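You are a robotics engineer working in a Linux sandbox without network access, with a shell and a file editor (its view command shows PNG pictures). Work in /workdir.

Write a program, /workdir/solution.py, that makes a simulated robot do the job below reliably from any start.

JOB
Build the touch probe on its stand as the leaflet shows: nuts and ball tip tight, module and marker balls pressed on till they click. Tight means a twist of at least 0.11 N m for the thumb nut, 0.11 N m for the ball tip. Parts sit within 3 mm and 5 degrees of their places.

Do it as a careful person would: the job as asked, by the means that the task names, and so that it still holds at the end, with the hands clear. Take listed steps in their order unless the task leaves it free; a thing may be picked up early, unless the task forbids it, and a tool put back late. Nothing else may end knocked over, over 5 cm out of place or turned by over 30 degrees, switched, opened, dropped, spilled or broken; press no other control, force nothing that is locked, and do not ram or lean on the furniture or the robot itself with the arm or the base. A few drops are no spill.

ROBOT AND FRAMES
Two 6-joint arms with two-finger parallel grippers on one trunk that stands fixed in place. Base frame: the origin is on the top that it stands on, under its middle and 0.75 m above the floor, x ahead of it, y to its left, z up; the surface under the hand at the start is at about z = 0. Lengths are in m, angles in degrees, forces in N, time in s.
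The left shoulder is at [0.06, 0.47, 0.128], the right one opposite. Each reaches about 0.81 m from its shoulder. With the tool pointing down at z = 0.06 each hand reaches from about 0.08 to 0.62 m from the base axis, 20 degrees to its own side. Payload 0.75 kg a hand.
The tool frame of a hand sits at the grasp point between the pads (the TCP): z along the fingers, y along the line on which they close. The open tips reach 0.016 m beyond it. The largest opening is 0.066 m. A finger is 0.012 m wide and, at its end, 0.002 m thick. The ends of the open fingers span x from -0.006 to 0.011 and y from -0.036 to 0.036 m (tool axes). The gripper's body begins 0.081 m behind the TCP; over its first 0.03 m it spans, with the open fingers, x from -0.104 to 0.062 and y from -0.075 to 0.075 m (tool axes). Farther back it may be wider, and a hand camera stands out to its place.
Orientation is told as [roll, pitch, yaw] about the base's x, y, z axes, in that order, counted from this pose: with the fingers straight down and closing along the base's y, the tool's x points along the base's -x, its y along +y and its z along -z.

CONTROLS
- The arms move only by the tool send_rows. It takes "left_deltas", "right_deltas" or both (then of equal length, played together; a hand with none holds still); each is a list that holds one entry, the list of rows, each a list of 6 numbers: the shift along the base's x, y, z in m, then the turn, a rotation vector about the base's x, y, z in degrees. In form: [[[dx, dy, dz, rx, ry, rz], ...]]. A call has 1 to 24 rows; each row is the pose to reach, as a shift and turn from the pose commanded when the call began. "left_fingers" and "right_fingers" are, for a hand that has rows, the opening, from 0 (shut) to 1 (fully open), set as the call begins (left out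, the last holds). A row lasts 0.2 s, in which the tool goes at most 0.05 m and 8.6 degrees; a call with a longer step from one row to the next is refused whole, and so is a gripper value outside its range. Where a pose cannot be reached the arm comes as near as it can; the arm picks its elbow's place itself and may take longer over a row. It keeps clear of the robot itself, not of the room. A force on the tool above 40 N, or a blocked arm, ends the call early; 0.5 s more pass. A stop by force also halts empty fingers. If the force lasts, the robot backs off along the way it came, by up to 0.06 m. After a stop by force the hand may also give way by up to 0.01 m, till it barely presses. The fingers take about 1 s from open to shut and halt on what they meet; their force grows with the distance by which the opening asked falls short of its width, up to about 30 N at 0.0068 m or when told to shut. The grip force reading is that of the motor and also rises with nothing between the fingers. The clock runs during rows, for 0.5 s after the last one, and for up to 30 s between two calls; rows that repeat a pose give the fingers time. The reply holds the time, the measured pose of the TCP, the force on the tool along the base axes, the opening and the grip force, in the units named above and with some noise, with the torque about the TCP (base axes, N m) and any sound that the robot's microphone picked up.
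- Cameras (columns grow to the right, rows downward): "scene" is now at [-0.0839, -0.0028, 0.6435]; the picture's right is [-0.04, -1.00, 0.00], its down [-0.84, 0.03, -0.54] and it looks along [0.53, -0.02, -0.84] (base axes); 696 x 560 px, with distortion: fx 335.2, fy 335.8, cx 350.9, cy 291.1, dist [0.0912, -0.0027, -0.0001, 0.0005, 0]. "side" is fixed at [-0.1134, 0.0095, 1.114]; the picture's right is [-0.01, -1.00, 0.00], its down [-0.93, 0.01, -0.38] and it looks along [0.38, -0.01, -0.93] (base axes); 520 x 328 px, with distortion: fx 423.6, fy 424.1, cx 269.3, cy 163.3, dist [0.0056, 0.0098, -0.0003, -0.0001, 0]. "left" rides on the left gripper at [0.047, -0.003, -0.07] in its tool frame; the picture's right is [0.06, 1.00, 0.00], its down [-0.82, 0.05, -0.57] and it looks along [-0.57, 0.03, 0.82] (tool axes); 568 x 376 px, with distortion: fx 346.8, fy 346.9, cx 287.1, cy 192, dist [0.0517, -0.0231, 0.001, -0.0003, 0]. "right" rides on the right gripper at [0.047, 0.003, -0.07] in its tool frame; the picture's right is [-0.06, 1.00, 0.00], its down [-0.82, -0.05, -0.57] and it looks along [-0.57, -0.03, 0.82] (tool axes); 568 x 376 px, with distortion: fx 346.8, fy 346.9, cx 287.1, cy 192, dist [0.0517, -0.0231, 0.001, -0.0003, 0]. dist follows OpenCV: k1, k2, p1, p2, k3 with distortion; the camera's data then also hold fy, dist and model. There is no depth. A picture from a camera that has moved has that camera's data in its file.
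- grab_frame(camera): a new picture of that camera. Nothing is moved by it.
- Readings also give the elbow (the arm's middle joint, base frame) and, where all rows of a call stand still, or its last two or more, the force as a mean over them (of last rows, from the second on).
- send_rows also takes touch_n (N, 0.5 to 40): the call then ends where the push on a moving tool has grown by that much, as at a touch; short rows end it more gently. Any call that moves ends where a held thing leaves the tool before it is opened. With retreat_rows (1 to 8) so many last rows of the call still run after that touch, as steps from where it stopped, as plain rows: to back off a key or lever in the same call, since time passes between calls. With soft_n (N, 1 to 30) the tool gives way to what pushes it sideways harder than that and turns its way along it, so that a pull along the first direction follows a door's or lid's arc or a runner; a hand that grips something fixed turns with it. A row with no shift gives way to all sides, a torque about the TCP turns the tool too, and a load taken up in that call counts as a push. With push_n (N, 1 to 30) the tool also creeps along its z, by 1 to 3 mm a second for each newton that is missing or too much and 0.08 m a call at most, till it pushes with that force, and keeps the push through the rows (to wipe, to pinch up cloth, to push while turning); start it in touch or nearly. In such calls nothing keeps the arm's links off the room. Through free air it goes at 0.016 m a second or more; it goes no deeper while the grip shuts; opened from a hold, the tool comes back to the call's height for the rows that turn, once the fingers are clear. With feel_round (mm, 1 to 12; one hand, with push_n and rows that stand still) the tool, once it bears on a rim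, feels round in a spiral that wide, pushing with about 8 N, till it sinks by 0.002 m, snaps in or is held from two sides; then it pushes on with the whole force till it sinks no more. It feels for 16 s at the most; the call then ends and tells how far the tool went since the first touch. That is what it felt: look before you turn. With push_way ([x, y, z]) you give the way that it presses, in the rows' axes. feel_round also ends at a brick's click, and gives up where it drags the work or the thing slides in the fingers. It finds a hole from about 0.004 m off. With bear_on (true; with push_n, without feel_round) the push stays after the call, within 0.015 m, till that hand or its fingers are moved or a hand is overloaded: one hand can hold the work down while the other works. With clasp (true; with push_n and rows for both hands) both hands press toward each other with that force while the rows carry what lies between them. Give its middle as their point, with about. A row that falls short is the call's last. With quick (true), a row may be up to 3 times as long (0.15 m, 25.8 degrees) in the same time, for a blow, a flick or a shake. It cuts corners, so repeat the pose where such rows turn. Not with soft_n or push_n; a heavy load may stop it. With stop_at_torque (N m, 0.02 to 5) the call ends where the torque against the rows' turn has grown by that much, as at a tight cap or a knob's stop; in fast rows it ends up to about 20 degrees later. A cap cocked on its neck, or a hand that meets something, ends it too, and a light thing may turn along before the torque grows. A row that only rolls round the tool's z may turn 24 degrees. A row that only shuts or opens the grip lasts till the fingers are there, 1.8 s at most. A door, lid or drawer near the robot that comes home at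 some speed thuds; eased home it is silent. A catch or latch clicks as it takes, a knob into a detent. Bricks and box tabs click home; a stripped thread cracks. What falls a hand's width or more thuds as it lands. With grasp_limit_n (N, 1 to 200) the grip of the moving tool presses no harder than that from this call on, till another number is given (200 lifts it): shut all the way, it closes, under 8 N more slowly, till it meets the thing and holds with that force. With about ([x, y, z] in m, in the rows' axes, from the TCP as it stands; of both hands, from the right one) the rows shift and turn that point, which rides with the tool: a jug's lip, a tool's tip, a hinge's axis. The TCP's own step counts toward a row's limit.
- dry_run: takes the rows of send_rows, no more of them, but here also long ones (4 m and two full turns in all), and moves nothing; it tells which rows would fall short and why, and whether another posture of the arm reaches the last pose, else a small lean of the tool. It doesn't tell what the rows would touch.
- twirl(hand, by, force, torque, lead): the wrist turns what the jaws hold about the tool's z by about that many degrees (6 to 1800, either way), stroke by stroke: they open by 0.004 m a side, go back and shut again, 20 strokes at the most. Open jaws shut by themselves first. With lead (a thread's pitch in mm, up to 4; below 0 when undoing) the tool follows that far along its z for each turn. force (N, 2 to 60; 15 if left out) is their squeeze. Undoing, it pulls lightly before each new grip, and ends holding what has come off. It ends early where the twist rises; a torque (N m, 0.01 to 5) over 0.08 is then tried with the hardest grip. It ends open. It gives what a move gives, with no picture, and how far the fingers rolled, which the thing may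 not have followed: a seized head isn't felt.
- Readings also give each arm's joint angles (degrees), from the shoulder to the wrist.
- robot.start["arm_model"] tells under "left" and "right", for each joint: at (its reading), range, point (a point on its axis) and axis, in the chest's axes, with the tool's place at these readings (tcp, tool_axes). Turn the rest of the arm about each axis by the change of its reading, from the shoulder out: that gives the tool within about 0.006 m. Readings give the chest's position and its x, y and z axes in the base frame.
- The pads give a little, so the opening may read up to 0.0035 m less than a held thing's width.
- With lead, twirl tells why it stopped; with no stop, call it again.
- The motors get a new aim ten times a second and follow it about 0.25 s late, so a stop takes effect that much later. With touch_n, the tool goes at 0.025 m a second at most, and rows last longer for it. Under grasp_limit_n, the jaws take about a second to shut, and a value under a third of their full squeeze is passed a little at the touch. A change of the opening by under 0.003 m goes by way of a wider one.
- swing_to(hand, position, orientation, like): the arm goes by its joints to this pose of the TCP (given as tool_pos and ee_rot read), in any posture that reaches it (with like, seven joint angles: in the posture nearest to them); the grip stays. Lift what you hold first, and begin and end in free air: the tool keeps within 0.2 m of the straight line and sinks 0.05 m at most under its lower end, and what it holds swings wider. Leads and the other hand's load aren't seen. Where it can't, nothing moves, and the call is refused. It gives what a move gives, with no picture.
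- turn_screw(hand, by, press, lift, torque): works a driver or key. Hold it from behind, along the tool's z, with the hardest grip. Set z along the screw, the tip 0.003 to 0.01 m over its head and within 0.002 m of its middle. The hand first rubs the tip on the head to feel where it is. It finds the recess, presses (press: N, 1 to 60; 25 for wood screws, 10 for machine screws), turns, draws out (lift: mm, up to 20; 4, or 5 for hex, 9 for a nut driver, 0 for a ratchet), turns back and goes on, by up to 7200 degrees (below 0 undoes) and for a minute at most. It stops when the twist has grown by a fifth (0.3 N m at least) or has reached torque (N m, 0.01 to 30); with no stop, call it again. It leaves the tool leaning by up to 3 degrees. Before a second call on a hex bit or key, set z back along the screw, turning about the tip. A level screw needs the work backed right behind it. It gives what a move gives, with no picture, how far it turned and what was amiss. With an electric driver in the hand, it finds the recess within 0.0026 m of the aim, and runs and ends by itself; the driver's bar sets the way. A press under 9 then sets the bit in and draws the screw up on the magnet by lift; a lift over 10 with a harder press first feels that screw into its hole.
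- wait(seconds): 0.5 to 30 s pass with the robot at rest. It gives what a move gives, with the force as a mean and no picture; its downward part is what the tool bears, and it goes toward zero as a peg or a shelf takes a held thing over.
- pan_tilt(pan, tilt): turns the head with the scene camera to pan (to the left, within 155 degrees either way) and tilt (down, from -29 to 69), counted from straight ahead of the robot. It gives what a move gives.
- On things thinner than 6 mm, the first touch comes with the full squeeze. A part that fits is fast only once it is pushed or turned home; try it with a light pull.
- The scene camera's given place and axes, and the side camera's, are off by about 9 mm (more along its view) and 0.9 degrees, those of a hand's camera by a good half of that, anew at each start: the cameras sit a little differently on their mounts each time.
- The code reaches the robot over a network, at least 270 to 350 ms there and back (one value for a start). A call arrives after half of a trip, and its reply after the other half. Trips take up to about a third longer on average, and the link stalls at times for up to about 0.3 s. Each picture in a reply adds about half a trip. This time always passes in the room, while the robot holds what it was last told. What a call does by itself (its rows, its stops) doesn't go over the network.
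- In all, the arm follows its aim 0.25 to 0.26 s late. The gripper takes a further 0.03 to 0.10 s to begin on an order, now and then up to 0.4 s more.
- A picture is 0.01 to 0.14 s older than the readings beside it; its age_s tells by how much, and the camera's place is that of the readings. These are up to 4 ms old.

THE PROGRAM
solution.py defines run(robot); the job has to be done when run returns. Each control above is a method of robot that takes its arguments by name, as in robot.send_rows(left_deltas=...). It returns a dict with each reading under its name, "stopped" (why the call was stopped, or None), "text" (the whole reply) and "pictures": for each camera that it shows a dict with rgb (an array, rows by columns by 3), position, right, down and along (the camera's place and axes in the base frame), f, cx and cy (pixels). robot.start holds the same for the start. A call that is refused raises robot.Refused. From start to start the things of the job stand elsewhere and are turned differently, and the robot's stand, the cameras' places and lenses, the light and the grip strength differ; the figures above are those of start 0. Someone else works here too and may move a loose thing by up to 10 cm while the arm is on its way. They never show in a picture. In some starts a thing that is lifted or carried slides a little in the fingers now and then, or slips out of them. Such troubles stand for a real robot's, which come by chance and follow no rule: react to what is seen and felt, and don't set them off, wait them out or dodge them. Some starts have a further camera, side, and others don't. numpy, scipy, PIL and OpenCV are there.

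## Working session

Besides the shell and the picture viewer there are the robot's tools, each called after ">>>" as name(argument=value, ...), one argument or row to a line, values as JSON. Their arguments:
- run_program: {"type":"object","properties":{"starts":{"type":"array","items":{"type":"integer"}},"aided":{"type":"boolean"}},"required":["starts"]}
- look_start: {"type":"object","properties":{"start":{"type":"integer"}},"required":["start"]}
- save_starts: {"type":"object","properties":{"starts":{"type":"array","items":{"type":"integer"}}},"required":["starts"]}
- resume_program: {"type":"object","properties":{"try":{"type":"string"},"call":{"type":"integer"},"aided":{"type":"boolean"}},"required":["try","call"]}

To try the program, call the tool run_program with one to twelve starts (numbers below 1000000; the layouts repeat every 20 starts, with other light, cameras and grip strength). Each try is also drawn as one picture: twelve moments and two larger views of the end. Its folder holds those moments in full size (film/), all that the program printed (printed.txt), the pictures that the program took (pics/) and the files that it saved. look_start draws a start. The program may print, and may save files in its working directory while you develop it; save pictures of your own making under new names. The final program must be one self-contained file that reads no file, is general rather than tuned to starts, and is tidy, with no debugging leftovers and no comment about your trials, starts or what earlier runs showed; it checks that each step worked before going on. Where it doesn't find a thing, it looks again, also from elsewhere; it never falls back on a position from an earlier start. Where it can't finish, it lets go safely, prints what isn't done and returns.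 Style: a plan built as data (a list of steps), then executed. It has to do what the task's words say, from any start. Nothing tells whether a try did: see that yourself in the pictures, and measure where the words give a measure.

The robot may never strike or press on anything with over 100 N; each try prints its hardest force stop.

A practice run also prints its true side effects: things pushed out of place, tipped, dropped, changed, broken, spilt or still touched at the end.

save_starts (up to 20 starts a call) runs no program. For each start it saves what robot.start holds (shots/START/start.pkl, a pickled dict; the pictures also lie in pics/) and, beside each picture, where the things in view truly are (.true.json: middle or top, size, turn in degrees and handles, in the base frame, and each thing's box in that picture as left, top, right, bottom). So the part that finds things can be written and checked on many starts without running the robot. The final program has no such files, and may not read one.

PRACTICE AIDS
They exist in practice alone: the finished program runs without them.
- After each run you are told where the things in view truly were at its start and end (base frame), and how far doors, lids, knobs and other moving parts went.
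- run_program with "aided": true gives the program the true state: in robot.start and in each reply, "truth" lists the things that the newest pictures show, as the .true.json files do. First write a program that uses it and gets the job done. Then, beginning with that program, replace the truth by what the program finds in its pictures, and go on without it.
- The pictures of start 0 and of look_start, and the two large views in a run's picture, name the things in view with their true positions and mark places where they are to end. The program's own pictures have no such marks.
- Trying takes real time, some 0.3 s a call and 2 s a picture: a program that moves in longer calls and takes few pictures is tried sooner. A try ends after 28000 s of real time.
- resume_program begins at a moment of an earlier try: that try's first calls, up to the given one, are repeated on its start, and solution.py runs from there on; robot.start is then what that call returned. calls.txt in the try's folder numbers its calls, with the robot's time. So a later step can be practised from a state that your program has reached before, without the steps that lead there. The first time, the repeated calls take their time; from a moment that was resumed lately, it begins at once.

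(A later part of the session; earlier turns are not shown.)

```bash
cd /workdir && cat src/n_plan.py src/l_screw.py
```

```text
from m_turn import *

# ---------------------------------------------------------------- the plan

Step = namedtuple("Step", "task action arguments attempts", defaults=[(), 3])


def bring(world, part, seat):
    """Takes a loose part to its seat; tells whether it is seen there."""
    goals, lift = [(0, world.place(seat, seat.lowest))], seat.entry - seat.lowest + CLEARANCE + 8
    ways = grips(part.kind, range(-20, 21, 10))
    grasp = plan_grasp(world, world.arms, part, ways, goals, lift)
    arm = grasp.arm if grasp.cost < HOPELESS else world.nearest_arm(part.middle + world.whim(60) * Y)
    yaw = bearing(-(part.pose @ inv(grasp.grip))[:3, 0] if arm is grasp.arm else part.middle - arm.linkage.shoulder)
    if not inspect(world, arm, part, yaw):
        return False
    if in_place(world, part, seat) and world.latched(seat):
        return True
    grasp = plan_grasp(world, [arm], part, ways, goals, lift)
    if grasp.cost > min(13 + 2 * part.tries, 24):
        make_handy(world, part)
        return False
    if not (pick_up(world, part, grasp) and insert(world, arm, seat, inv(goals[0][1]) @ grasp.goal)):
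        return False
    let_go(arm, grasp.width + 8)
    if sight_seated(world, arm, part, seat):
        return world.latched(seat)
    world.fallen.add(part.kind)
    return False


def find_assembly(world, seat):
    """Looks for the stand from farther off while its place is in doubt; tells whether that is known."""
    for distance in (300, 360, 420):
        if world.stand.score < SEEN:
            arm = world.nearest_arm(world.stand.middle + world.whim(100) * Y)
            yaw = bearing(world.stand.middle - arm.linkage.shoulder) + world.whim(70)
            for picture in world.look_at(arm, world.stand.middle, distance, yaw, 10):
                sight_assembly(world, picture, seat)
    return world.stand.score >= SEEN


def build_in(world, seat):
    """Puts a part in its seat, and runs it down if it has a thread."""
    world.seat = seat
    find_assembly(world, seat)
    if world.lacking(seat.kind):
        search(world, seat.kind)
        return False
    part = max((part for part in world.loose if part.kind is seat.kind),
               key=lambda part: part.score - 0.1 * part.tries + (norm((part.middle - world.stand.middle)[:2]) < 60))
    part.tries += 1
    if part.tries > (6 if part.score < SEEN + 0.03 else 12):
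        world.lose(part)
        world.phantoms.append(part)
        return False
    if not bring(world, part, seat):
        return False
    if seat.stroke:
        height = (part.pose - world.place(seat))[2, 3]
        down, _ = screw(world, part, seat, seat.rest if height > seat.rest - 2 else height, SNUG)
        if not down:
            return False
    part.pose, part.seat = world.place(seat), seat
    for arm in world.arms:
        arm.clicked = False
    return True


def tighten(world, seat):
    part = next(part for part in world.parts if part.seat is seat)
    done = find_assembly(world, seat) and all(screw(world, part, seat, SNUG, -2))
    part.pose = world.place(seat)
    return done


def confirm(world, seat):
    """Looks once more at a part that was pressed on, and presses it on anew if it has come up."""
    for part in [part for part in world.parts if part.seat is seat]:
        seen = find_assembly(world, seat) and sight_seated(world, world.nearest_arm(world.stand.middle), part, seat)
        if seen and part.pose[2, 3] < world.place(seat, seat.rest + 0.1)[2, 3]:
            part.pose = world.place(seat)
            return True
        part.seat = None
    return build_in(world, seat)


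def fitting(verb, seat):
    return Step(f"{verb} {seat.kind.name}", build_in, [seat], 45)


def tightening(seat):
    return Step(f"tighten {seat.kind.name}", tighten, [seat], 5)


NUTS = [Seat(NUT, STAND, shift(*stud[:2], 74), entry=10.2, rest=6.5, stroke=60) for stud in STUDS]
BALL_TIP = Seat(TIP, STAR, shift(z=8), entry=11, rest=4.4, stroke=100)
MARKERS = [Seat(MARKER, STAR, shift(*pin[:2], 8), entry=6, rest=1, press=11) for pin in PINS]
LOOK_OVER = Step("look over the table", note_table)
CLEAR_HANDS = Step("take the hands clear", World.clear_hands)
PLAN = [
    Step("find the stand", find_stand),
    Step("calibrate the arms", calibrate),
    LOOK_OVER,
    fitting("press in", Seat(MODULE, STAND, shift(z=30.3), entry=5.7, rest=3.3, press=23)),
    fitting("put on", Seat(RING, STAND, shift(z=36), entry=48)),
    *[fitting("put in", Seat(CELL, RING, shift(*pocket[:2], 7), entry=5)) for pocket in POCKETS],
    fitting("put on", Seat(PLATE, STAND, shift(z=57), entry=27)),
    *[fitting("put on", Seat(BUSH, STAND, shift(*stud[:2], 64), entry=20)) for stud in STUDS],
    *[fitting("screw on", nut) for nut in NUTS],
    *[tightening(nut) for nut in NUTS],
    fitting("put on", Seat(STEM, PLATE, shift(z=19), entry=63)),
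    fitting("put on", Seat(STAR, STEM, shift(z=55) @ spun(2, 60), entry=8)),
    LOOK_OVER,
    fitting("screw on", BALL_TIP),
    tightening(BALL_TIP),
    *[fitting("press on", marker) for marker in MARKERS],
    *[Step("check marker ball", confirm, [marker], 45) for marker in MARKERS[:-1]],
    CLEAR_HANDS,
]


def free_hands(world):
    """Puts down what a hand still holds after a mishap, and notes what it has lost."""
    for arm in world.arms:
        if arm.load:
            world.fallen.add(arm.load.kind)
            load_pose(arm)
        if arm.holding:
            tops = [other.top for other in world.assembly if norm((other.middle - arm.load.middle)[:2]) < 60]
            margin = 20 if arm.load.score > LIKELY else 50
            arm.back_off((margin + max([arm.load.bottom] + tops) - arm.load.bottom) * Z)
            put_aside(world, arm)
        elif arm.load:
            world.lose(arm.load)
            let_go(arm, 30)
        elif norm(arm.force) > BLOCKED or world.gaps(arm.balls(arm.q, arm.opening)).min() < 6:
            let_go(arm, arm.opening + 8)


def execute(world, step):
    """Tries a step till it is seen to have worked; tells whether it has."""
    for _ in range(step.attempts):
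        with suppress(Mishap, world.robot.Refused, ValueError, cv2.error):
            free_hands(world)
            if step.action(world, *step.arguments):
                return True
        if world.stand:
            world.stand.score = 0  # what went wrong may have moved it
    return False


def run(robot):
    world = World(robot)
    undone = list(itertools.dropwhile(lambda step: execute(world, step), PLAN))
    if undone and execute(world, CLEAR_HANDS):
        undone.remove(CLEAR_HANDS)
    for step in undone:
        print("not done:", step.task)
from k_place import *

# ---------------------------------------------------------------- screwing

PITCH = 1.0
TIGHT = 0.11  # newton metres
SNUG = 0.15  # the height over its seat down to which a part is run before any is tightened


def screwing_pose(part, yaw):
    return view_pose(moved(part.pose, part.kind.holds[0].spot), yaw, 0, PAD * Z)


def screwing_stance(world, part, stroke):
    """The arm and the yaw in the middle of a stroke that keep the hand clearest of the rest."""
    def cost(stance):
        arm, yaw = stance
        roll = abs(arm.solve(screwing_pose(part, yaw))[5]) + stroke / 2
        return max(roll + 10 - JOINT_HIGH[5], 0) + sum(
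            awkwardness(world, arm, screwing_pose(part, yaw + end), part.kind.holds[0].width + 8, part, 25)
            for end in (-stroke / 2, stroke / 2))

    inward = (world.stand.middle - part.middle)[:2]
    return min(itertools.product(world.arms, [bearing(inward)] if norm(inward) > 10 else range(0, 360, 10)), key=cost)


def screw(world, part, seat, height, lowest):
    """Turns a part from one height down to a lower one, stroke by stroke.

    Tells whether it is then seen to have come down, and whether the twist has ended two strokes running.
    """
    def start():
        part.pose = world.place(seat, max(height, 0))
        return screwing_pose(part, yaw + seat.stroke / 2)

    width, lead, stops = part.kind.holds[0].width, PITCH * seat.stroke / 360, 0
    arm, yaw = screwing_stance(world, part, seat.stroke)
    world.travel(arm, shift(z=35) @ start(), width + 9)
    arm.land(shift(z=20) @ start())
    sight_assembly(world, arm.look(), seat, [part])
    arm.land(shift(z=12) @ start())
    arm.land(start())
    arm.relax()
    for count in range(1, 1 + round((height - lowest) / lead)):
        firm, twist = height < SNUG + 0.4, TIGHT + np.interp(height, (-1.5, -0.7), (0.005, 0.03))
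        rows = np.linspace(arm.aim, arm.aim + seat.stroke * ROLL, 1 + round(seat.stroke / (5 if firm else 20)))
        arm.send([arm.aim, *rows], width - (9 if firm else 4), stop_at_torque=twist)
        stops = stops + 1 if firm and "torque" in str(arm.reply["stopped"]) else 0
        if stops == 2 or arm.opening < width - 4.5:
            break
        height -= lead
        aim = arm.nearest(start()) + arm.sag
        arm.send([np.where(ROLL, arm.aim, aim)] * 2 + [aim], width + 9)
        arm.sag = arm.sag + 0.25 * (arm.nearest(start()) - arm.q)
        if count % 10 == 0:
            sight_assembly(world, arm.look(), seat, [part])
    let_go(arm, width + 9)
    return sight_seated(world, arm, part, seat) and part.pose[2, 3] < world.place(seat, 2.2)[2, 3], stops == 2
```

```bash
cd /workdir && cat src/c_parts.py src/i_inspect.py
```

```text
from b_solids import *

# ---------------------------------------------------------------- the parts of the probe
# Each part's frame lies at its foot, with z along its axis as it is built in.

DARK, METAL, WHITE, TEAL, GREEN, RED, BRASS, BLUE, WOOD = range(9)
THIRDS = (0, 120, 240)
STUDS = [36 * heading(angle) for angle in THIRDS]
POCKETS = [34 * heading(angle + 60) for angle in THIRDS]
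PINS = [50 * heading(angle) for angle in THIRDS]
Hold = namedtuple("Hold", "width spot direction", defaults=[0])  # direction: that of the fingers' closing line


@dataclass(eq=False)
class Kind:
    name: str
    shape: Shape
    period: int = 0  # the turn about its axis after which it looks the same; 0 if it is round
    holds: tuple = ()
    rests: tuple = (0,)  # the tilts at which it can rest on a table
    steady: int = 12  # the tilt from which it is sure to fall back on its foot
    reversible: bool = False
    play: tuple = (0.6, 0.8, 0.8)  # by how much it tends to turn between the fingers, about the tool's axes

    @property
    def bulky(self):
        return self.shape.radius > 30

    @property
    def flip(self):
        """The turn that puts its main solid upside down in its place."""
        return about(self.shape.solids[0].corners.mean(0), np.r_[0, 0, 0, 180 * Y])


STAND = Kind("stand", Shape(
    [Prism(DARK, oblong(129.4, 129.4), 2.4, 13.4), Cone(METAL, 48.1, 25.8, 36.1)]
    + [Cone(METAL, 2.85, 36, 83, at=stud, rims=()) for stud in STUDS]
    + [Cone(METAL, 2.85, 83, 84.2, 1.9, at=stud, rims=(1,), bevel=0) for stud in STUDS],
    [border(oblong(9.2, 19.1), 36)], creases=0), 360)
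MODULE = Kind("amplifier module", Shape(
    [Prism(GREEN, oblong(19.6, 25.25), 6.1, 22.9), Prism(DARK, oblong(7.8, 18), 0, 6.1)],
    [border(oblong(9.2, 9.8), 23)]), 180, (Hold(20, 18 * Z), Hold(26, 18 * Z, 90)), (0, 90, 180, 45))
RING = Kind("sensor ring", Shape(
    [Cone(DARK, 48, 0, 12)],
    [rim(20, 0), rim(20, 12)] + [rim(3.45, z, stud) for stud in STUDS for z in (0, 12)]
    + [rim(10.45, 12, pocket) for pocket in POCKETS]), 120, (Hold(28, 7 * Z - 34 * X),), (0, 180), 50)
CELL = Kind("load cell", Shape(
    [Cone(METAL, 10.17, 0, 5.9, rims=(0,)), Cone(BLUE, 10.17, 5.9, 10.3, rims=(0,), bevel=0),
     Cone(METAL, 10.17, 10.3, 11.7, rims=(1,)), Cone(METAL, 3.55, 11.7, 14, rims=(1,))], creases=1, faint=(0, 3)),
    0, (Hold(20, 9.6 * Z),), (0, 90, 180), 30)
PLATE = Kind("tool plate", Shape(
    [Cone(METAL, 48, 0, 7), Cone(METAL, 13, 7, 19), Prism(METAL, hexagon(10), 19, 82),
     Cone(METAL, 3, 82, 93, rims=(1,))],
    [rim(3.5, 7, stud) for stud in STUDS]), 120, [Hold(10, height * Z) for height in (46, 62, 76)], (0, 117), 50)
BUSH = Kind("spring bush", Shape([Cone(TEAL, 8.07, 0, 10)], [rim(3.35, 0), rim(3.35, 10)]),
            0, (Hold(16, 7 * Z),), (0, 90), 30, reversible=True)
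NUT = Kind("thumb nut", Shape(
    [Cone(BRASS, 6.8, 0, 4.4, rims=(0,)), Cone(BRASS, 10.14, 4.4, 14.8)], [rim(3.4, 0), rim(3.4, 14.8)]),
    0, (Hold(20, 10 * Z),), (0, 90, 180), 22)
STEM = Kind("probe stem", Shape([Cone(RED, 10.42, 0, 55, bevel=0.12)], [rim(6.05, 0), rim(6.05, 55)]),
            0, (Hold(21, 36 * Z),), (0, 90), reversible=True)
STAR = Kind("marker star", Shape(
    [Cone(METAL, 14.2, 0, 8, bevel=0.4)]
    + [Prism(METAL, oblong(48, 12.8, (34, 0), angle), 0, 8, sides=(0, 1, 2)) for angle in THIRDS]
    + [Cone(METAL, 1.8, 8, 14.4, at=pin, rims=(1,)) for pin in PINS],
    [border(hexagon(10.8), z) for z in (0, 8)]),
    120, (Hold(13, 5.5 * Z + 22 * X, 90),), (0, 180), 50, play=(0.6, 5, 0.8))
TIP = Kind("ball tip", Shape(
    [Cone(METAL, 11, 0, 14), Cone(METAL, 10, 14, 18.7, 3.85, rims=()), Cone(METAL, 3.85, 18.7, 33, rims=()),
     Ball(WHITE, 8, 39.2)], [rim(3.5, 0)], creases=0.8, faint=(2,)), 0, (Hold(22, 8.5 * Z),), (0, 95), 22)
MARKER = Kind("marker ball", Shape([Cone(DARK, 6.1, 0, 9.5, rims=(0,)), Ball(WHITE, 8, 14.8)]),
              0, (Hold(16, 12 * Z),), (0, 83), play=(5, 3, 5))
BOARD = Kind("board", Shape([Prism(WOOD, oblong(269.4, 269.4), 0, 8)], creases=0), 90)
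PEGS = (Kind("pegs of kit A", Shape([Prism(DARK, oblong(25, 38, (-60, 70)), 8, 15),
                                     Cone(METAL, 4.5, 8, 18, at=(-60, -55))]), 360),
        Kind("pegs of kit B", Shape([Cone(METAL, 2.4, 8, 14, at=(x, y)) for x in (20, -35) for y in (100, 52.5, 5)]
                                    + [Cone(METAL, 5, 8, 20, at=(20, -85))]), 360))
LEAFLET = Kind("leaflet", Shape([Prism(WHITE, oblong(2, 420), 0, 304)], creases=0), rests=(28.5,))
CARTON = Kind("carton", Shape([Prism(WOOD, oblong(102, 354), 0, 65), Prism(WOOD, oblong(102, 121, (0, -3)), 65, 200)],
                              creases=0))
BLOCK = Kind("block", Shape([Prism(DARK, oblong(102, 49.3), 0, 75)], creases=0.2))
BOTTLE = Kind("bottle", Shape([Cone(RED, 33, 0, 146, rims=(0,)), Cone(RED, 33, 146, 219, 16, rims=()),
                               Cone(RED, 16, 219, 251, rims=(1,))], creases=0))
OBSTACLES = {  # what stands behind the work area, with the yaws at which it is looked for
    LEAFLET: range(-20, 21, 5), CARTON: range(-20, 21, 5), BOTTLE: [0], BLOCK: range(-90, 90, 10)}
KIT = {RING: 1, PLATE: 1, STAR: 1, MODULE: 1, STEM: 1, BUSH: 3, NUT: 3, TIP: 1, CELL: 3, MARKER: 3}


@dataclass(eq=False)
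class Thing:
    kind: Kind
    pose: np.ndarray
    score: float = 1.0
    seat: object = None  # where on the stand it is built in
    tries: int = 0  # how often a hand has gone for it

    @property
    def middle(self):
        return moved(self.pose, self.kind.shape.middle)

    @property
    def bottom(self):
        return moved(self.pose, self.kind.shape.corners)[:, 2].min()

    @property
    def top(self):
        return moved(self.pose, self.kind.shape.corners)[:, 2].max()

    def distance(self, points):
        return self.kind.shape.distance(moved(inv(self.pose), points))

    def hides(self, eye, points, margin):
        back = inv(self.pose)
        return self.kind.shape.entered(moved(back, eye), moved(back, points), margin).min(0) < 0.99
from h_survey import *

# ---------------------------------------------------------------- looking closely


def leaning_poses(world, kind, point):
    """Poses in which a kind of thing may lean on a board's edge, with its middle over a point."""
    poses = []
    for board, side in itertools.product(world.boards, (X, Y, -X, -Y)):
        outward = board.pose[:3, :3] @ side
        beyond = (point - board.middle) @ outward - BOARD.shape.corners[:, 0].max()
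        if abs(beyond) < kind.shape.radius + 4 and board.distance(point) < kind.shape.radius + 6:
            rise = 3 - 0.7 * world.floor(point)
            poses += [about(point + 6 * Z, np.r_[rise * Z, lean * np.cross(Z, outward)]) @ pose
                      for lean in ((8,) if kind.bulky else (14, 26, 38))
                      for pose in resting_poses(world, kind, point, [0])]
    return poses


def track(thing, picture, doubt, others, reach):
    """Fits a thing's pose to one more picture; returns the doubt left and the share of its edges that fits."""
    others = [other for other in others if other is not thing]
    thing.pose = matches(thing.kind, [thing.pose], [picture], reach, others=others)[0].pose
    doubt = doubt + doubts(1.5, 0.1)
    motion, doubt, share = picture.fit([thing], doubt, others, reach=4 + thing.kind.shape.size / 15)
    thing.pose = motion @ thing.pose
    thing.score = picture.scores(thing, np.zeros((1, 3)), others)[0]
    return doubt, share


def judge(world, part, pictures, kind):
    """The likeliest pose of a kind of thing in a part's place, from some close pictures."""
    def weigh(poses, lean_doubt, favour):
        for guess in matches(kind, poses, pictures, reach, HEIGHT_ERRORS, others, play=0.6)[:3] if poses else []:
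            doubt, marks = doubts(1.5, lean_doubt, 8), []
            for picture in 2 * pictures:
                doubt, share = track(guess, picture, doubt, others, 2.5)
                marks.append((guess.score, share, picture.trace(guess, others).weights.sum()))
            guess.score, share, outline = np.mean(marks[len(pictures):], 0)
            footing = 0.7 if guess.bottom < -6 else np.interp(abs(world.hovering(guess)), (2, 6), (1, 0.92))
            merits[guess] = favour * footing * (guess.score + 2 * share) * outline ** 0.15

    point, merits = part.middle * [1, 1, 0], {}
    reach = 18 if kind in world.fallen and kind.shape.size > 20 else 9
    others = [other for other in world.parts if other is not part and norm(other.middle - part.middle) < 150]
    leaning, tumbled = leaning_poses(world, kind, point), kind in world.fallen or part.tries > 2
    weigh(resting_poses(world, kind, point, [0], 12), 3 if leaning else 0.4, 1.15)
    weigh(leaning, 8, 1.05)
    for perch, favour in zip(world.perches(kind, point, 15 + 10 * kind.bulky), (1.25, 1.15)):
        weigh(spins(kind, perch) if favour < 1.2 else [perch], 2, favour)
    for lean in kind.rests[1:]:
        if lean < 180 or tumbled:
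            upturned_nut = kind is NUT and lean == 180  # it shows nearly all the edges of an upright one
            weigh(resting_poses(world, kind, point, [lean], 12), 8, 1.3 if upturned_nut else 1)
    if kind is MODULE or part.tries > 1:
        weigh(resting_poses(world, kind, point, [12], 45), 8, 1.05)
    if tumbled:
        weigh(resting_poses(world, kind, point, ASKEW, 30), 10, 1)
        weigh([part.pose], 10, 1)
    if tumbled and kind.bulky:
        for flip in [np.eye(4)] if kind is PLATE else [np.eye(4), kind.flip]:
            side = max(merits, key=merits.get).pose @ flip
            weigh([side @ spun(2, spin) for spin in range(0, kind.period, 4)], 3, 1.1 + 0.05 * side[2, 2])
    return max(merits, key=merits.get)


def mistaken(world, part, score, pictures):
    """Whether a part turns out to be one of another kind, which is then noted there."""
    kinds = [kind for kind in LOOK_ALIKES
             if kind is not part.kind and sum(other.kind is kind for other in world.assembly) < KIT[kind]]
    if part.kind in LOOK_ALIKES and kinds and pictures and score < SURE + 0.05:
        rival = max((judge(world, part, pictures, kind) for kind in kinds), key=SCORE)
        if rival.score > max(score, LIKELY) + 0.08:
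            if not world.lacking(rival.kind):
                for doubted in sorted((other for other in world.loose if other.kind is rival.kind), key=SCORE)[:1]:
                    world.parts.remove(doubted)
            world.parts += [rival] * bool(world.lacking(rival.kind))
            return True
    return False


def close_view(world, arm, part, yaw, lean, earlier=()):
    """A pose from which to see a part past its neighbours, and not as in earlier pictures; None if there is none."""
    def suits(eye):
        return (all(angle_between(eye - middle, picture.eye - middle) > 25 for picture in earlier)
                and not any(screen.hides(eye, middle[None], 7) for screen in screens))

    middle = part.middle
    screens = [other for other in world.parts + world.obstacles if 9 < other.distance(middle) < 100]
    return world.viewpoint(arm, middle, 135 + 2 * part.kind.shape.size, yaw + world.whim(10), lean, suits)


def inspect(world, arm, part, yaw):
    """Looks closely at a loose part from two sides and notes its pose; forgets it if it isn't there."""
    pictures = []
    for turned, lean in ((80, -20), (0, 0)):
        pose = close_view(world, arm, part, yaw + turned, lean, pictures)
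        if pose is not None:
            pictures.append(world.look_from(arm, pose))
    verdict = judge(world, part, pictures, part.kind) if pictures else part
    if mistaken(world, part, verdict.score, pictures) or verdict.score < LIKELY + 0.05 or clash(world, verdict) > 0.5:
        world.lose(part)
        world.phantoms.append(part)
        return False
    part.pose, part.score = verdict.pose, verdict.score
    return True


def look_around(world, point):
    """Pictures of a place from several sides, from both hands if it is near the stand."""
    near_stand = norm((point - world.stand.middle)[:2]) < 100
    point, pictures = np.r_[point[:2], 0.3 * max(part.top for part in world.assembly) * near_stand], []
    for arm in sorted(world.arms, key=lambda arm: arm not in world.busy) if near_stand else [world.nearest_arm(point)]:
        for turned in (60, 0, -60) if near_stand else (100, 35, -35, -100):
            yaw = bearing(point - arm.linkage.shoulder) + turned + world.whim(15)
            pictures += world.look_at(arm, point, 320, yaw, 10)
    return pictures


def find_tumbled(world, kind, point):
    """Looks for a part that lies near a point at whatever tilt, and adds it to the world."""
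    pictures, size = best_views(world, look_around(world, point), point, kind.shape.radius, 4), kind.shape.size
    if len(pictures) < 3:
        return
    poses = resting_poses(world, kind, point, range(0, 181, 15))[::1 + 4 * (kind in (RING, PLATE))]
    guesses = matches(kind, poses, pictures, 14 + 0.4 * size, HEIGHT_ERRORS, world.parts, size / 25)[:8]
    for angle in (10, 7, 5, 3):
        guesses = [matches(kind, rocked(guess, angle) + spins(kind, guess.pose), pictures, 6, HEIGHT_ERRORS[1:-1],
                           world.parts, size / 25)[0] for guess in guesses]
    best = max(guesses, key=SCORE)
    if best.score * plausibility(world, best) > (SURE if kind.bulky else LIKELY + 0.04) and not clash(world, best):
        world.parts.append(best)


def search(world, kind):
    """Looks for a missing part where something has turned up or where it was last seen, or else all over the table."""
    for point in arrivals(world, kind.shape.size) if kind not in SIGNAL_COLOURS else []:
        if world.lacking(kind):
            find_tumbled(world, kind, point)
    pictures = look_around(world, world.leads.pop()) if world.lacking(kind) and world.leads else []
    if pictures:
        find_parts(world, pictures, overview(pictures))
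    elif world.lacking(kind):
        survey(world)
        world.leads = [world.stand.middle] * bool(world.lacking(kind))
```

```bash
cd /workdir && ls runs/036_start228 | head -20; for d in runs/029_* runs/032_* runs/033_* runs/034_* runs/036_*; do echo -n "$d  "; grep -h "seated" $d/notes.txt | grep "138.\]" | tail -1 | sed 's/.*true//' | tr '\n' ' '; grep -h "sight_assembly" $d/notes.txt | tail -1 | sed 's/.*stand/stand/' | tr '\n' ' '; echo; done; sed -n 1,60p dev/hooks.py
```

```text
calls.txt
data.pkl
film
film.png
notes.txt
pics
printed.txt
solution.py
runs/029_start101   (array([319., -50., 138.]), 0, -90.0) stand [323.7 -50.1   0.3   0.    0. ] host [ 0.06 -0.    0.   -0.   -0.   -0.25] now [ 0.17  0.2   0.17 -0.15 60.37] 
runs/029_start103   (array([336., -39., 138.]), 0, 150.0) stand [326.8 -47.5  -0.1   0.   -0.1] host [-0.28 -0.28  0.    0.   -0.   -0.3 ] now [-0.04  0.9  -0.07 -0.02 59.32] 
runs/029_start105  stand [286.1  48.4   0.2   0.   -0.1] host [-0.04 -0.07  0.    0.    0.   -0.04] now [ 0.49 -0.34  0.01  0.   -0.24] 
runs/029_start108   (array([334.,  36., 138.]), 0, 26.0) stand [337.2  46.9   0.3   0.   -4.5] host [ 0.02 -0.02  0.    0.    0.   -0.03] now [ 0.08 -0.38 -0.04 -0.07 59.94] 
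runs/029_start113  stand [279.8  45.8  -0.3   0.   -0.2] host [ 0.  0.  0.  0. -0.  0.] now [0. 0. 0. 0. 0.] 
runs/029_start115   (array([319., -50., 138.]), 0, -90.0) stand [338.9 -52.5   0.5   0.   -5.5] host [-0.18  0.12  0.   -0.   -0.    0.28] now [ 0.35 -0.31  0.51 -0.1  56.43] 
runs/032_start140   (array([286.,  -9., 138.]), 0, 30.0) stand [280.5  -1.5  -0.    0.   -0. ] host [-0.19  0.41  0.   -0.    0.   -0.18] now [-0.25  0.87 -0.16  0.03 59.56] 
runs/032_start142   (array([336., -39., 138.]), 0, 150.0) stand [324.5 -46.9  -0.6   0.    0.2] host [-0.12  0.02 -0.   -0.   -0.    0.02] now [-0.29  1.6  -0.12  0.04 59.97] 
runs/032_start147   (array([318., -49., 138.]), 0, -90.0) stand [328.1 -51.7   0.2   0.   -0.1] host [-0.06  0.2  -0.   -0.    0.   -0.17] now [-0.05  1.47 -0.26 -0.06 60.23] 
runs/032_start151   (array([336., -59., 138.]), 0, 30.0) stand [330.9 -45.    0.1   0.   -0.3] host [-0.15  0.04 -0.   -0.    0.   -0.01] now [-0.14  1.38 -0.25  0.16 60.15] 
runs/032_start156   (array([336.,  62., 138.]), 0, 152.0) stand [334.2  53.5   0.5   0.    2. ] host [ 0.05 -0.   -0.   -0.    0.   -0.02] now [ 0.65 -0.33  0.23 -0.36 59.93] 
runs/032_start159   (array([286.,  10., 138.]), 0, 150.0) stand [283.7   0.8  -0.2   0.   -0.6] host [-0.29  0.03 -0.   -0.   -0.    0.08] now [-0.6   0.15  0.18  0.06 59.62] 
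runs/033_start161   (array([318., -50., 138.]), 0, -90.0) stand [325.1 -50.2  -0.2   0.    0.4] host [ 0.09 -0.04 -0.   -0.    0.    0.06] now [ 0.31  0.04  0.25 -0.08 59.89] 
runs/033_start162   (array([336., -39., 138.]), 0, 150.0) stand [326.8 -47.3  -0.5   0.   -0.1] host [ 0.   -0.04 -0.   -0.    0.   -0.01] now [ 0.1   0.94 -0.18  0.21 59.63] 
runs/033_start165   (array([270.,  52., 138.]), 0, -89.0) stand [285.2  50.3  -0.1   0.    1.3] host [ 0.25  0.09 -0.   -0.    0.    0.07] now [ 0.94 -0.07  0.34 -0.26 59.99] 
runs/033_start173   (array([286.,  40., 138.]), 0, 30.0) stand [278.3  46.9  -0.1   0.   -0.3] host [ 0.08 -0.11 -0.   -0.    0.    0.12] now [ 0.32  0.37  0.02 -0.15 60.12] 
runs/033_start175   (array([319., -50., 138.]), 0, -90.0) stand [335.1 -47.8  -0.5   0.    0.5] host [ 0.1  -0.04 -0.   -0.    0.    0.07] now [ 0.65  0.39  0.47 -0.12 59.75] 
runs/033_start177   (array([337., -40., 138.]), 0, 150.0) stand [333.  -54.8  -0.1   0.   -0.3] host [-0.04 -0.01 -0.   -0.   -0.   -0.04] now [ 0.9   0.47  0.22  0.08 59.79] 
runs/034_start183  stand [326.1 -46.8   0.4   0.    0.3] host [-0.03  0.03 -0.   -0.   -0.   -0.01] now [ 0.22 -0.12  0.08 -0.22 -0.4 ] 
runs/034_start186   (array([335., -61., 138.]), 0, 30.0) stand [325.5 -49.6  -0.    0.    0.5] host [ 0.33 -0.36  0.   -0.01  0.    1.15] now [ 0.04 -0.34  0.09 -0.48 60.25] 
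runs/034_start189  stand [330.6 -52.1  -0.1   0.    0.1] host [-0. -0.  0. -0. -0. -0.] now [-0.34 -0.36 -0.24 -0.23 63.89] 
runs/034_start192   (array([317., -49., 138.]), 0, -89.0) stand [331.1 -53.5  -0.4   0.    0.4] host [-0. -0.  0.  0.  0. -0.] now [-0.03  0.34  0.04 -0.23 60.14] 
runs/034_start194  stand [326.8 -49.3   0.    0.    0.3] host [ 0.  0.  0. -0.  0.  0.] now [0. 0. 0. 0. 0.] 
runs/034_start198  stand [255.7   7.5  -0.    0.   -0.9] host [ 0.  0.  0. -0.  0.  0.] now [0. 0. 0. 0. 0.] 
runs/036_start221   (array([319., -50., 138.]), 0, -90.0) stand [326.8 -49.6   0.1   0.    0.1] host [ 0.06 -0.   -0.    0.    0.   -0.04] now [ 0.87  0.1   0.31 -0.25 59.6 ] 
runs/036_start224   (array([335., -59., 138.]), 0, 30.0) stand [329.6 -51.9  -0.3   0.   -0.1] host [-0.02  0.03 -0.   -0.   -0.   -0.06] now [-0.12  1.55 -0.12  0.08 59.68] 
runs/036_start227   (array([318., -50., 138.]), 0, -90.0) stand [332.1 -52.5  -0.1   0.    0. ] host [ 0.01 -0.   -0.   -0.    0.   -0.05] now [ 0.21  0.46 -0.15 -0.02 59.88] 
runs/036_start228   (array([336.,  38., 138.]), 0, 29.0) stand [342.   49.7   0.3   0.   -0.5] host [-0.  0. -0.  0.  0. -0.] now [ 0.24 -0.69  0.04 -0.24 59.71] 
runs/036_start230   (array([336., -40., 138.]), 0, 150.0) stand [332.1 -48.    0.2   0.    0.5] host [ 0.06 -0.02 -0.   -0.   -0.    0.16] now [ 0.33  0.12  0.27 -0.01 59.53] 
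runs/036_start233   (array([288.,  43., 138.]), 0, 33.0) stand [278.9  49.2  -0.2   0.    2.3] host [ 0.15 -0.29 -0.    0.   -0.    0.3 ] now [ 0.93  0.49 -0.14  0.03 60.38] 


# ---- development hooks
import pickle,time,traceback,sys
np.set_printoptions(precision=2,suppress=True,linewidth=200)
LOG=[]; STATE={}
def note(*a):
    LOG.append(dict(what='note',n=STATE.get('n'),text=' '.join(str(x) for x in a)))
def brief(p): return np.r_[p[:3,3],tilt(p),bearing(p[:3,0])].round(1)
def snap(w): return dict(parts=[(t.kind.name,t.pose.copy(),t.score,SEATS.index(t.seat) if t.seat else None) for t in w.parts],boards=[(t.kind.name,t.pose.copy()) for t in w.boards],obstacles=[(t.kind.name,t.pose.copy()) for t in w.obstacles],extra=[(t.kind.name,t.pose.copy()) for t in w.fixtures[3:]],
    arms=[dict(offsets=a.offsets,mount=a.mount,given_mount=a.given_mount,footing=a.footing,aim=a.aim,sag=a.sag,q=a.q,opening=a.opening,casts=a.casts,linkage=dict(a.linkage.__dict__)) for a in w.arms],busy=[a.side for a in w.busy],loads=[(w.parts.index(a.load),a.grip) if a.load in w.parts else None for a in w.arms])
class Spy:
    def __init__(s,robot): s.robot=robot; s.start=robot.start; s.Refused=robot.Refused; STATE['n']=0
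    def __getattr__(s,name):
        def call(**k):
            t=time.time(); r=getattr(s.robot,name)(**k); STATE['n']+=1
            if r.get('truth'): STATE['truth']=r['truth']
            LOG.append(dict(what='call',n=STATE['n'],name=name,k=k,dt=time.time()-t,at=time.time(),r={a:b for a,b in r.items() if a!='pictures'},by=[f.name for f in traceback.extract_stack()[-8:-1]]))
            return r
        return call
_look=Arm.look
def look(s):
    p=_look(s); p.n=STATE['n']
    LOG.append(dict(what='look',n=p.n,side=s.side,png=cv2.imencode('.png',p.rgb)[1],pose=p.pose.copy(),q=p.q,opening=s.opening,tool=s.pose,focal=p.focal,centre=p.centre,lens=p.lens,by=traceback.extract_stack()[-2].name))
    return p
Arm.look=look
def spy_on(name,show):
    f=globals()[name]
    def g(*a,**k):
        r=f(*a,**k); note(name,show(r,*a,**k)); return r
    globals()[name]=g
spy_on('sight_stand',lambda r,p,s,sl:(brief(r[0]),round(r[1],2)))
spy_on('adjust',lambda r,w,s,m:(brief(w.stand.pose),r[:-36].reshape(-1,6).std(0),np.abs(r[-36:]).max().round(1)))
spy_on('sight_fingers',lambda r,a,p:None if r is None else step_between(a.mount,r))
def run(robot):
    t0=time.time(); spy=Spy(robot)
    try: main(spy)
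    except SystemError: print('halt')
    except Exception as e: note('tb',traceback.format_exc(limit=-4)); print('CRASH',repr(e)[:100])
    finally:
        start={k:v for k,v in STATE.get('start',robot.start).items() if k!='pictures'}
        pickle.dump(dict(log=LOG,start=start,world=snap(STATE['world']) if 'world' in STATE else None),open('data.pkl','wb'))
        open('notes.txt','w').write(''.join(f"{l['n']} {l['text']}\n" for l in LOG if l['what']=='note'))
        print('real',round(time.time()-t0),'calls',round(sum(l['dt'] for l in LOG if l['what']=='call')))
_init=World.__init__
def init(s,robot): _init(s,robot); STATE['world']=s
World.__init__=init
def short(k): return k.name.split()[-1]
def true_of(part):
    c=[t for t in STATE.get('truth') or [] if t['name']==part.kind.name]
    if not c: return None
    t=min(c,key=lambda t:norm(1000*np.array(t['centre'])-part.middle)); return (1000*np.array(t['centre'])).round(1),t.get('tilt'),t.get('yaw')
def force(a): return np.array(a.reply[a.side+'_ft_force'])
spy_on('judge',lambda r,w,p,P,k:f"{short(r.kind)} {r.middle} tilt {tilt(r.pose):.0f} score {r.score:.2f} views {len(P)} true {true_of(r)}")
spy_on('plan_grasp',lambda r,w,arms,p,*a:f"{short(p.kind)} cost {r.cost:.1f}"+(f" {r.arm.side} open {r.opening} lean {180-tilt(r.grip):.0f}" if r.arm else ''))
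spy_on('pick_up',lambda r,w,p,g:f"{r} opening {g.arm.opening:.1f} "+(f"grip-plan {step_between(g.grip,g.arm.grip)}" if r else ''))
_sl=sight_load
def sight_load(a,p):
    g=a.grip.copy(); r=_sl(a,p); note('sight_load',round(a.load.score,2),step_between(g,a.grip))
    LOG.append(dict(what='load',n=p.n,kind=a.load.kind.name,before=g,after=a.grip.copy())); return r
```

```bash
cd /workdir && cat dev/show.py | head -80; cat src/f_world.py | sed -n 1,140p
```

```text
import sys,pickle,json,time,glob,os; sys.path.insert(0,os.environ.get('SRC','/workdir/src')); sys.path.insert(0,'/workdir/dev')
os.environ['OMP_NUM_THREADS']=os.environ['OPENBLAS_NUM_THREADS']='1'
exec("from "+sorted(glob.glob("/workdir/src/*.py"))[-1].split("/")[-1][:-3]+" import *")
from util import gam,tile
PLAN=[s for s in PLAN if 'look over' not in s.task]
np.set_printoptions(precision=2,suppress=True,linewidth=220)
def draw(pic,things,zoom=1,crop=None,g=0.8,others=(),label=True,at=None,text=None):
    im=cv2.resize(gam(pic.rgb[:,:,::-1],g),None,fx=zoom,fy=zoom,interpolation=cv2.INTER_CUBIC)
    for t in things:
        tr=pic.trace(t,others)
        for u,w in zip(tr.pixels,tr.weights): cv2.circle(im,tuple(int(v) for v in np.round(((u+0.5)*zoom-0.5)*16)),9 if zoom>1 else 2,(255,0,255) if w>.45 else (255,255,0),-1,cv2.LINE_AA,4)
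        if label and not crop and len(tr.pixels): cv2.putText(im,f'{t.kind.name.split()[-1]} {t.score:.2f}',tuple(int(v) for v in tr.pixels.max(0)*zoom),0,0.38,(0,0,255),1,cv2.LINE_AA)
    if crop:
        c=pic.pixels(things[0].middle if at is None else at)*zoom
        im=cv2.getRectSubPix(im,(crop,crop),(float(np.clip(round(c[0]),0,im.shape[1]-1))+.5,float(np.clip(round(c[1]),0,im.shape[0]-1))+.5))
    if text: cv2.putText(im,text,(3,12),0,0.42,(0,255,255),1,cv2.LINE_AA)
    return im
def save(ims,n,name='a'): cv2.imwrite(f'/workdir/tmp/{name}.png',tile(ims,n))
KINDS={k.name:k for k in list(globals().values()) if isinstance(k,Kind)}
class FakeRobot: pass
def load(run):
    d=pickle.load(open(glob.glob(f'/workdir/runs/{run}')[-1]+'/data.pkl','rb'))
    r=FakeRobot(); r.start=dict(d['start']); r.start['pictures']=pickle.load(open('/workdir/shots/0/start.pkl','rb'))['pictures']
    w=World(r)
    for a,s in zip(w.arms,d['world']['arms']):
        for k in ('offsets','mount','given_mount','footing'): setattr(a,k,s[k])
    w.parts=[Thing(KINDS[n],p,s,b) for n,p,s,b in d['world']['parts']]; w.stand=(w.parts+[None])[0]
    d['w']=w; d['looks']=[l for l in d['log'] if l['what']=='look']
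    return d
def picture(d,l,recal=True):
    a=[a for a in d['w'].arms if a.side==l['side']][0]
    p=Picture(dict(rgb=cv2.imdecode(l['png'],1),f=l['focal'][0],fy=l['focal'][1],cx=l['centre'][0],cy=l['centre'][1],dist=l['lens']),a.tool(l['q'])@a.mount if recal else l['pose'])
    p.tool=a.tool(l['q']) if recal else l['tool']
    p.cover_fingers(p.tool,l['opening']); p.arm=a; p.q=l['q']; p.n=l['n']; p.opening=l['opening']
    if not a.casts:
        a.casts=[None]; a.casts=[picture(d,m).cast for m in d['looks'] if m['side']==l['side'] and m['n']<140][:15]
    if a.casts and a.casts[0] is not None: p.cast=np.median(a.casts,0)
    return p
def survey_pictures(d):
    n={l['n'] for l in d['log'] if l['what']=='call' and 'survey' in l['by']}
    return [picture(d,l) for l in d['looks'] if l['n'] in n or l['by']=='main'][:34]
def world_at(d,n):
    """the world as it was at the last step that began at or before call n"""
    w=d['w']; K=dict(KINDS,**{k.name:k for k in PEGS}); s=[l for l in d['log'] if l['what']=='step' and l['n']<=n][-1]['world']
    w.parts=[Thing(K[k],p,sc,None if b is None else PLAN[min(max(b,2),len(PLAN)-2)].arguments[0]) for k,p,sc,b in s['parts']]; w.stand=w.parts[0]
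    w.boards=[Thing(K[k],p) for k,p in s['boards']]; w.fixtures=w.fixtures[:3]+[Thing(K[k],p) for k,p in s['extra']]
    w.obstacles=[Thing(K[k],p) for k,p in s.get('obstacles',[])]
    return w
def pictures(d,a,b): return [picture(d,l) for l in d['looks'] if a<l['n']<=b]
def head_picture(run):
    f=sorted(glob.glob(f'/workdir/runs/{run}/pics/*scene.png'))[1]
    return Picture(dict(json.load(open(f[:-3]+'json')),rgb=cv2.imread(f)[:,:,::-1]))
from e_arm import *

# ---------------------------------------------------------------- the workplace

WORK_DEPTH, TABLE_DEPTH = 215, 350  # the room behind the stand's middle, before and between the obstacles
MAST = Kind("mast", Shape([Cone(DARK, 58, 0, 25), Cone(DARK, 25, 25, 700)]))
ARM_BASE = Kind("arm base", Shape([Cone(DARK, 107, 0, 82), Cone(DARK, 75, 82, 150)]))
CAMERA, LINE_OF_SIGHT = np.array([47, 0, -70]), np.array([-0.53, 0, 0.848])  # in the tool's frame


def view_pose(point, yaw, lean, spot):
    """The tool pose that has a point at a spot of its frame. A lean above zero makes the camera look steeper."""
    return shift(*point) @ spun(2, yaw) @ spun(1, lean) @ DOWN @ shift(*-np.asarray(spot, float))


class World:
    """What stands where, and how to move among it."""

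    def __init__(self, robot):
        self.robot = robot
        self.arms = [Arm(robot, side) for side in ("left", "right")]
        self.fixtures = [Thing(MAST, np.eye(4))] + [Thing(ARM_BASE, shift(*arm.linkage.shoulder[:2]))
                                                    for arm in self.arms]
        self.stand, self.parts, self.boards, self.obstacles = None, [], [], []
        self.seat = None  # the one that is being filled
        self.phantoms = []  # things that weren't there on a closer look
        self.fallen = set()  # the kinds of which a part has been out of the hand where it wasn't meant to be
        self.leads = []  # places round which to look for missing parts
        self.earlier = None  # a picture from the head camera
        self.tried = []  # the tool poses in which a hand has gone for a part
        self.busy = set(self.arms)
        self.chance = np.random.default_rng(0)

    @property
    def assembly(self):
        return [part for part in self.parts if part.seat or part is self.stand]

    @property
    def loose(self):
        return [part for part in self.parts if part not in self.assembly]

    def latched(self, seat):
        """Whether the catch of the seat being filled, if it has one, is heard to hold."""
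        return not seat.press or any(arm.clicked for arm in self.arms)

    def lacking(self, kind):
        return KIT[kind] - sum(part.kind is kind for part in self.parts)

    def lose(self, part):
        self.parts.remove(part)
        self.leads.append(part.middle)

    def host(self, seat):
        return next(part for part in self.assembly if part.kind is seat.host)

    def place(self, seat, height=0.0):
        return shift(z=height) @ self.host(seat).pose @ seat.pose

    def perches(self, kind, point, within):
        """The poses in which a part may rest in the seat being filled and on its entry, if that is near a point."""
        heights = (self.seat.rest, self.seat.entry) if self.seat and self.seat.kind is kind else ()
        poses = [self.place(self.seat, height) for height in heights]
        return [pose for pose in poses if norm((pose[:3, 3] - point)[:2]) < within]

    def whim(self, size):
        """A random amount, so that a thing tried again isn't tried in just the same way."""
        return self.chance.uniform(-size, size)

    def nearest_arm(self, point):
        return min(self.arms, key=lambda arm: norm(point - arm.linkage.shoulder))

    def floor(self, point):
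        """The height of the table, board or level of the stand at a point."""
        column = point * [1, 1, 0] + np.arange(0, 65, 0.5)[:, None] * Z
        return max([0] + [column[thing.distance(column) < 0.2, 2].max(initial=0)
                          for thing in self.boards + self.assembly
                          if max(norm((point - thing.middle)[:2]), 40) < thing.kind.shape.radius])

    def hovering(self, thing):
        """How far a thing seems to be above the floor beneath it."""
        feet = [min(moved(thing.pose, solid.corners), key=Z.dot) for solid in thing.kind.shape.solids]
        return min(foot[2] - self.floor(foot) for foot in feet)

    def gaps(self, balls, ignore=()):
        """The gap between a set of balls and each thing, the table first. Obstacles get a wider berth."""
        gaps = [(balls[:, 2] - balls[:, 3]).min()]
        for thing in self.fixtures + self.obstacles + self.boards + self.parts:
            near = balls[norm(balls[:, :3] - thing.middle) - balls[:, 3] < thing.kind.shape.size + 40]
            gap = (thing.distance(near[:, :3]) - near[:, 3]).min() if len(near) and thing not in ignore else np.inf
            gaps.append(0.6 * gap - 4 if thing in self.obstacles else gap)
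        return np.array(gaps)

    def overreach(self, balls):
        """How far the balls that are low enough to meet something reach beyond the room that is known."""
        low = balls[balls[:, 2] - balls[:, 3] < 270]
        if self.stand is None or not len(low):
            return 0.0
        known = TABLE_DEPTH if len(self.obstacles) == len(OBSTACLES) else WORK_DEPTH
        return max((low[:, 0] + low[:, 3]).max() - self.stand.pose[0, 3] - known, 0.0)

    def swept(self, arm, way, opening):
        """The balls of the hand and of its load all along a way."""
        stops = [way[0]] + [q for a, b in zip(way, way[1:])
                            for q in np.linspace(a, b, 2 + int(np.abs(b - a) @ [0.6, 0.6, 0.4, 0.3, 0.3, 0.1]))[1:]]
        balls = [arm.balls(q, opening) for q in stops]
        if arm.load:
            corners = moved(arm.grip, arm.load.kind.shape.corners[::3])
            balls += [np.c_[moved(arm.tool(q), corners), np.zeros(len(corners))] for q in stops]
        return np.concatenate(balls)

    def travel(self, arm, pose, opening=None):
        """Takes the tool to a pose by the lowest way that is clear, after parking the other arm."""
        self.clear_hands(arm)
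        self.busy = {arm}
        self.fly(arm, pose, opening)

    def clear_hands(self, but=None):
        """Parks the arms."""
        for arm in self.arms:
            if arm in self.busy and arm is not but:
                x, y, _ = arm.linkage.shoulder
                self.fly(arm, shift(x + 190, y, 260) @ DOWN)
                self.busy.remove(arm)
        return True

    def fly(self, arm, pose, opening=None):
        ends = [arm.q, arm.nearest(pose)]
        widest, ignore = max(arm.opening, opening or 0), [arm.load]
        at_ends = np.concatenate([self.swept(arm, [q], widest) for q in ends])
        wanted = np.minimum(self.gaps(at_ends, ignore) - 2, 18)
        heights = [arm.linkage.frames(q)[1][2, 3] for q in ends]
        for height in [0, *np.arange(min(heights) + 40, 480, 40), 480]:
            rise, fall = ([arm.nearest(shift(z=z) @ arm.tool(q))
                           for z in np.linspace(0, max(height - start, 0), 4)[1:] if z > 0]
                          for q, start in zip(ends, heights))
            way = [*rise, *fall[::-1], ends[1]]
            balls = self.swept(arm, [arm.q] + way, widest)
            if all(self.gaps(balls, ignore) >= wanted) and self.overreach(balls) <= self.overreach(at_ends) + 8:
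                break
        arm.move(way, opening)
```

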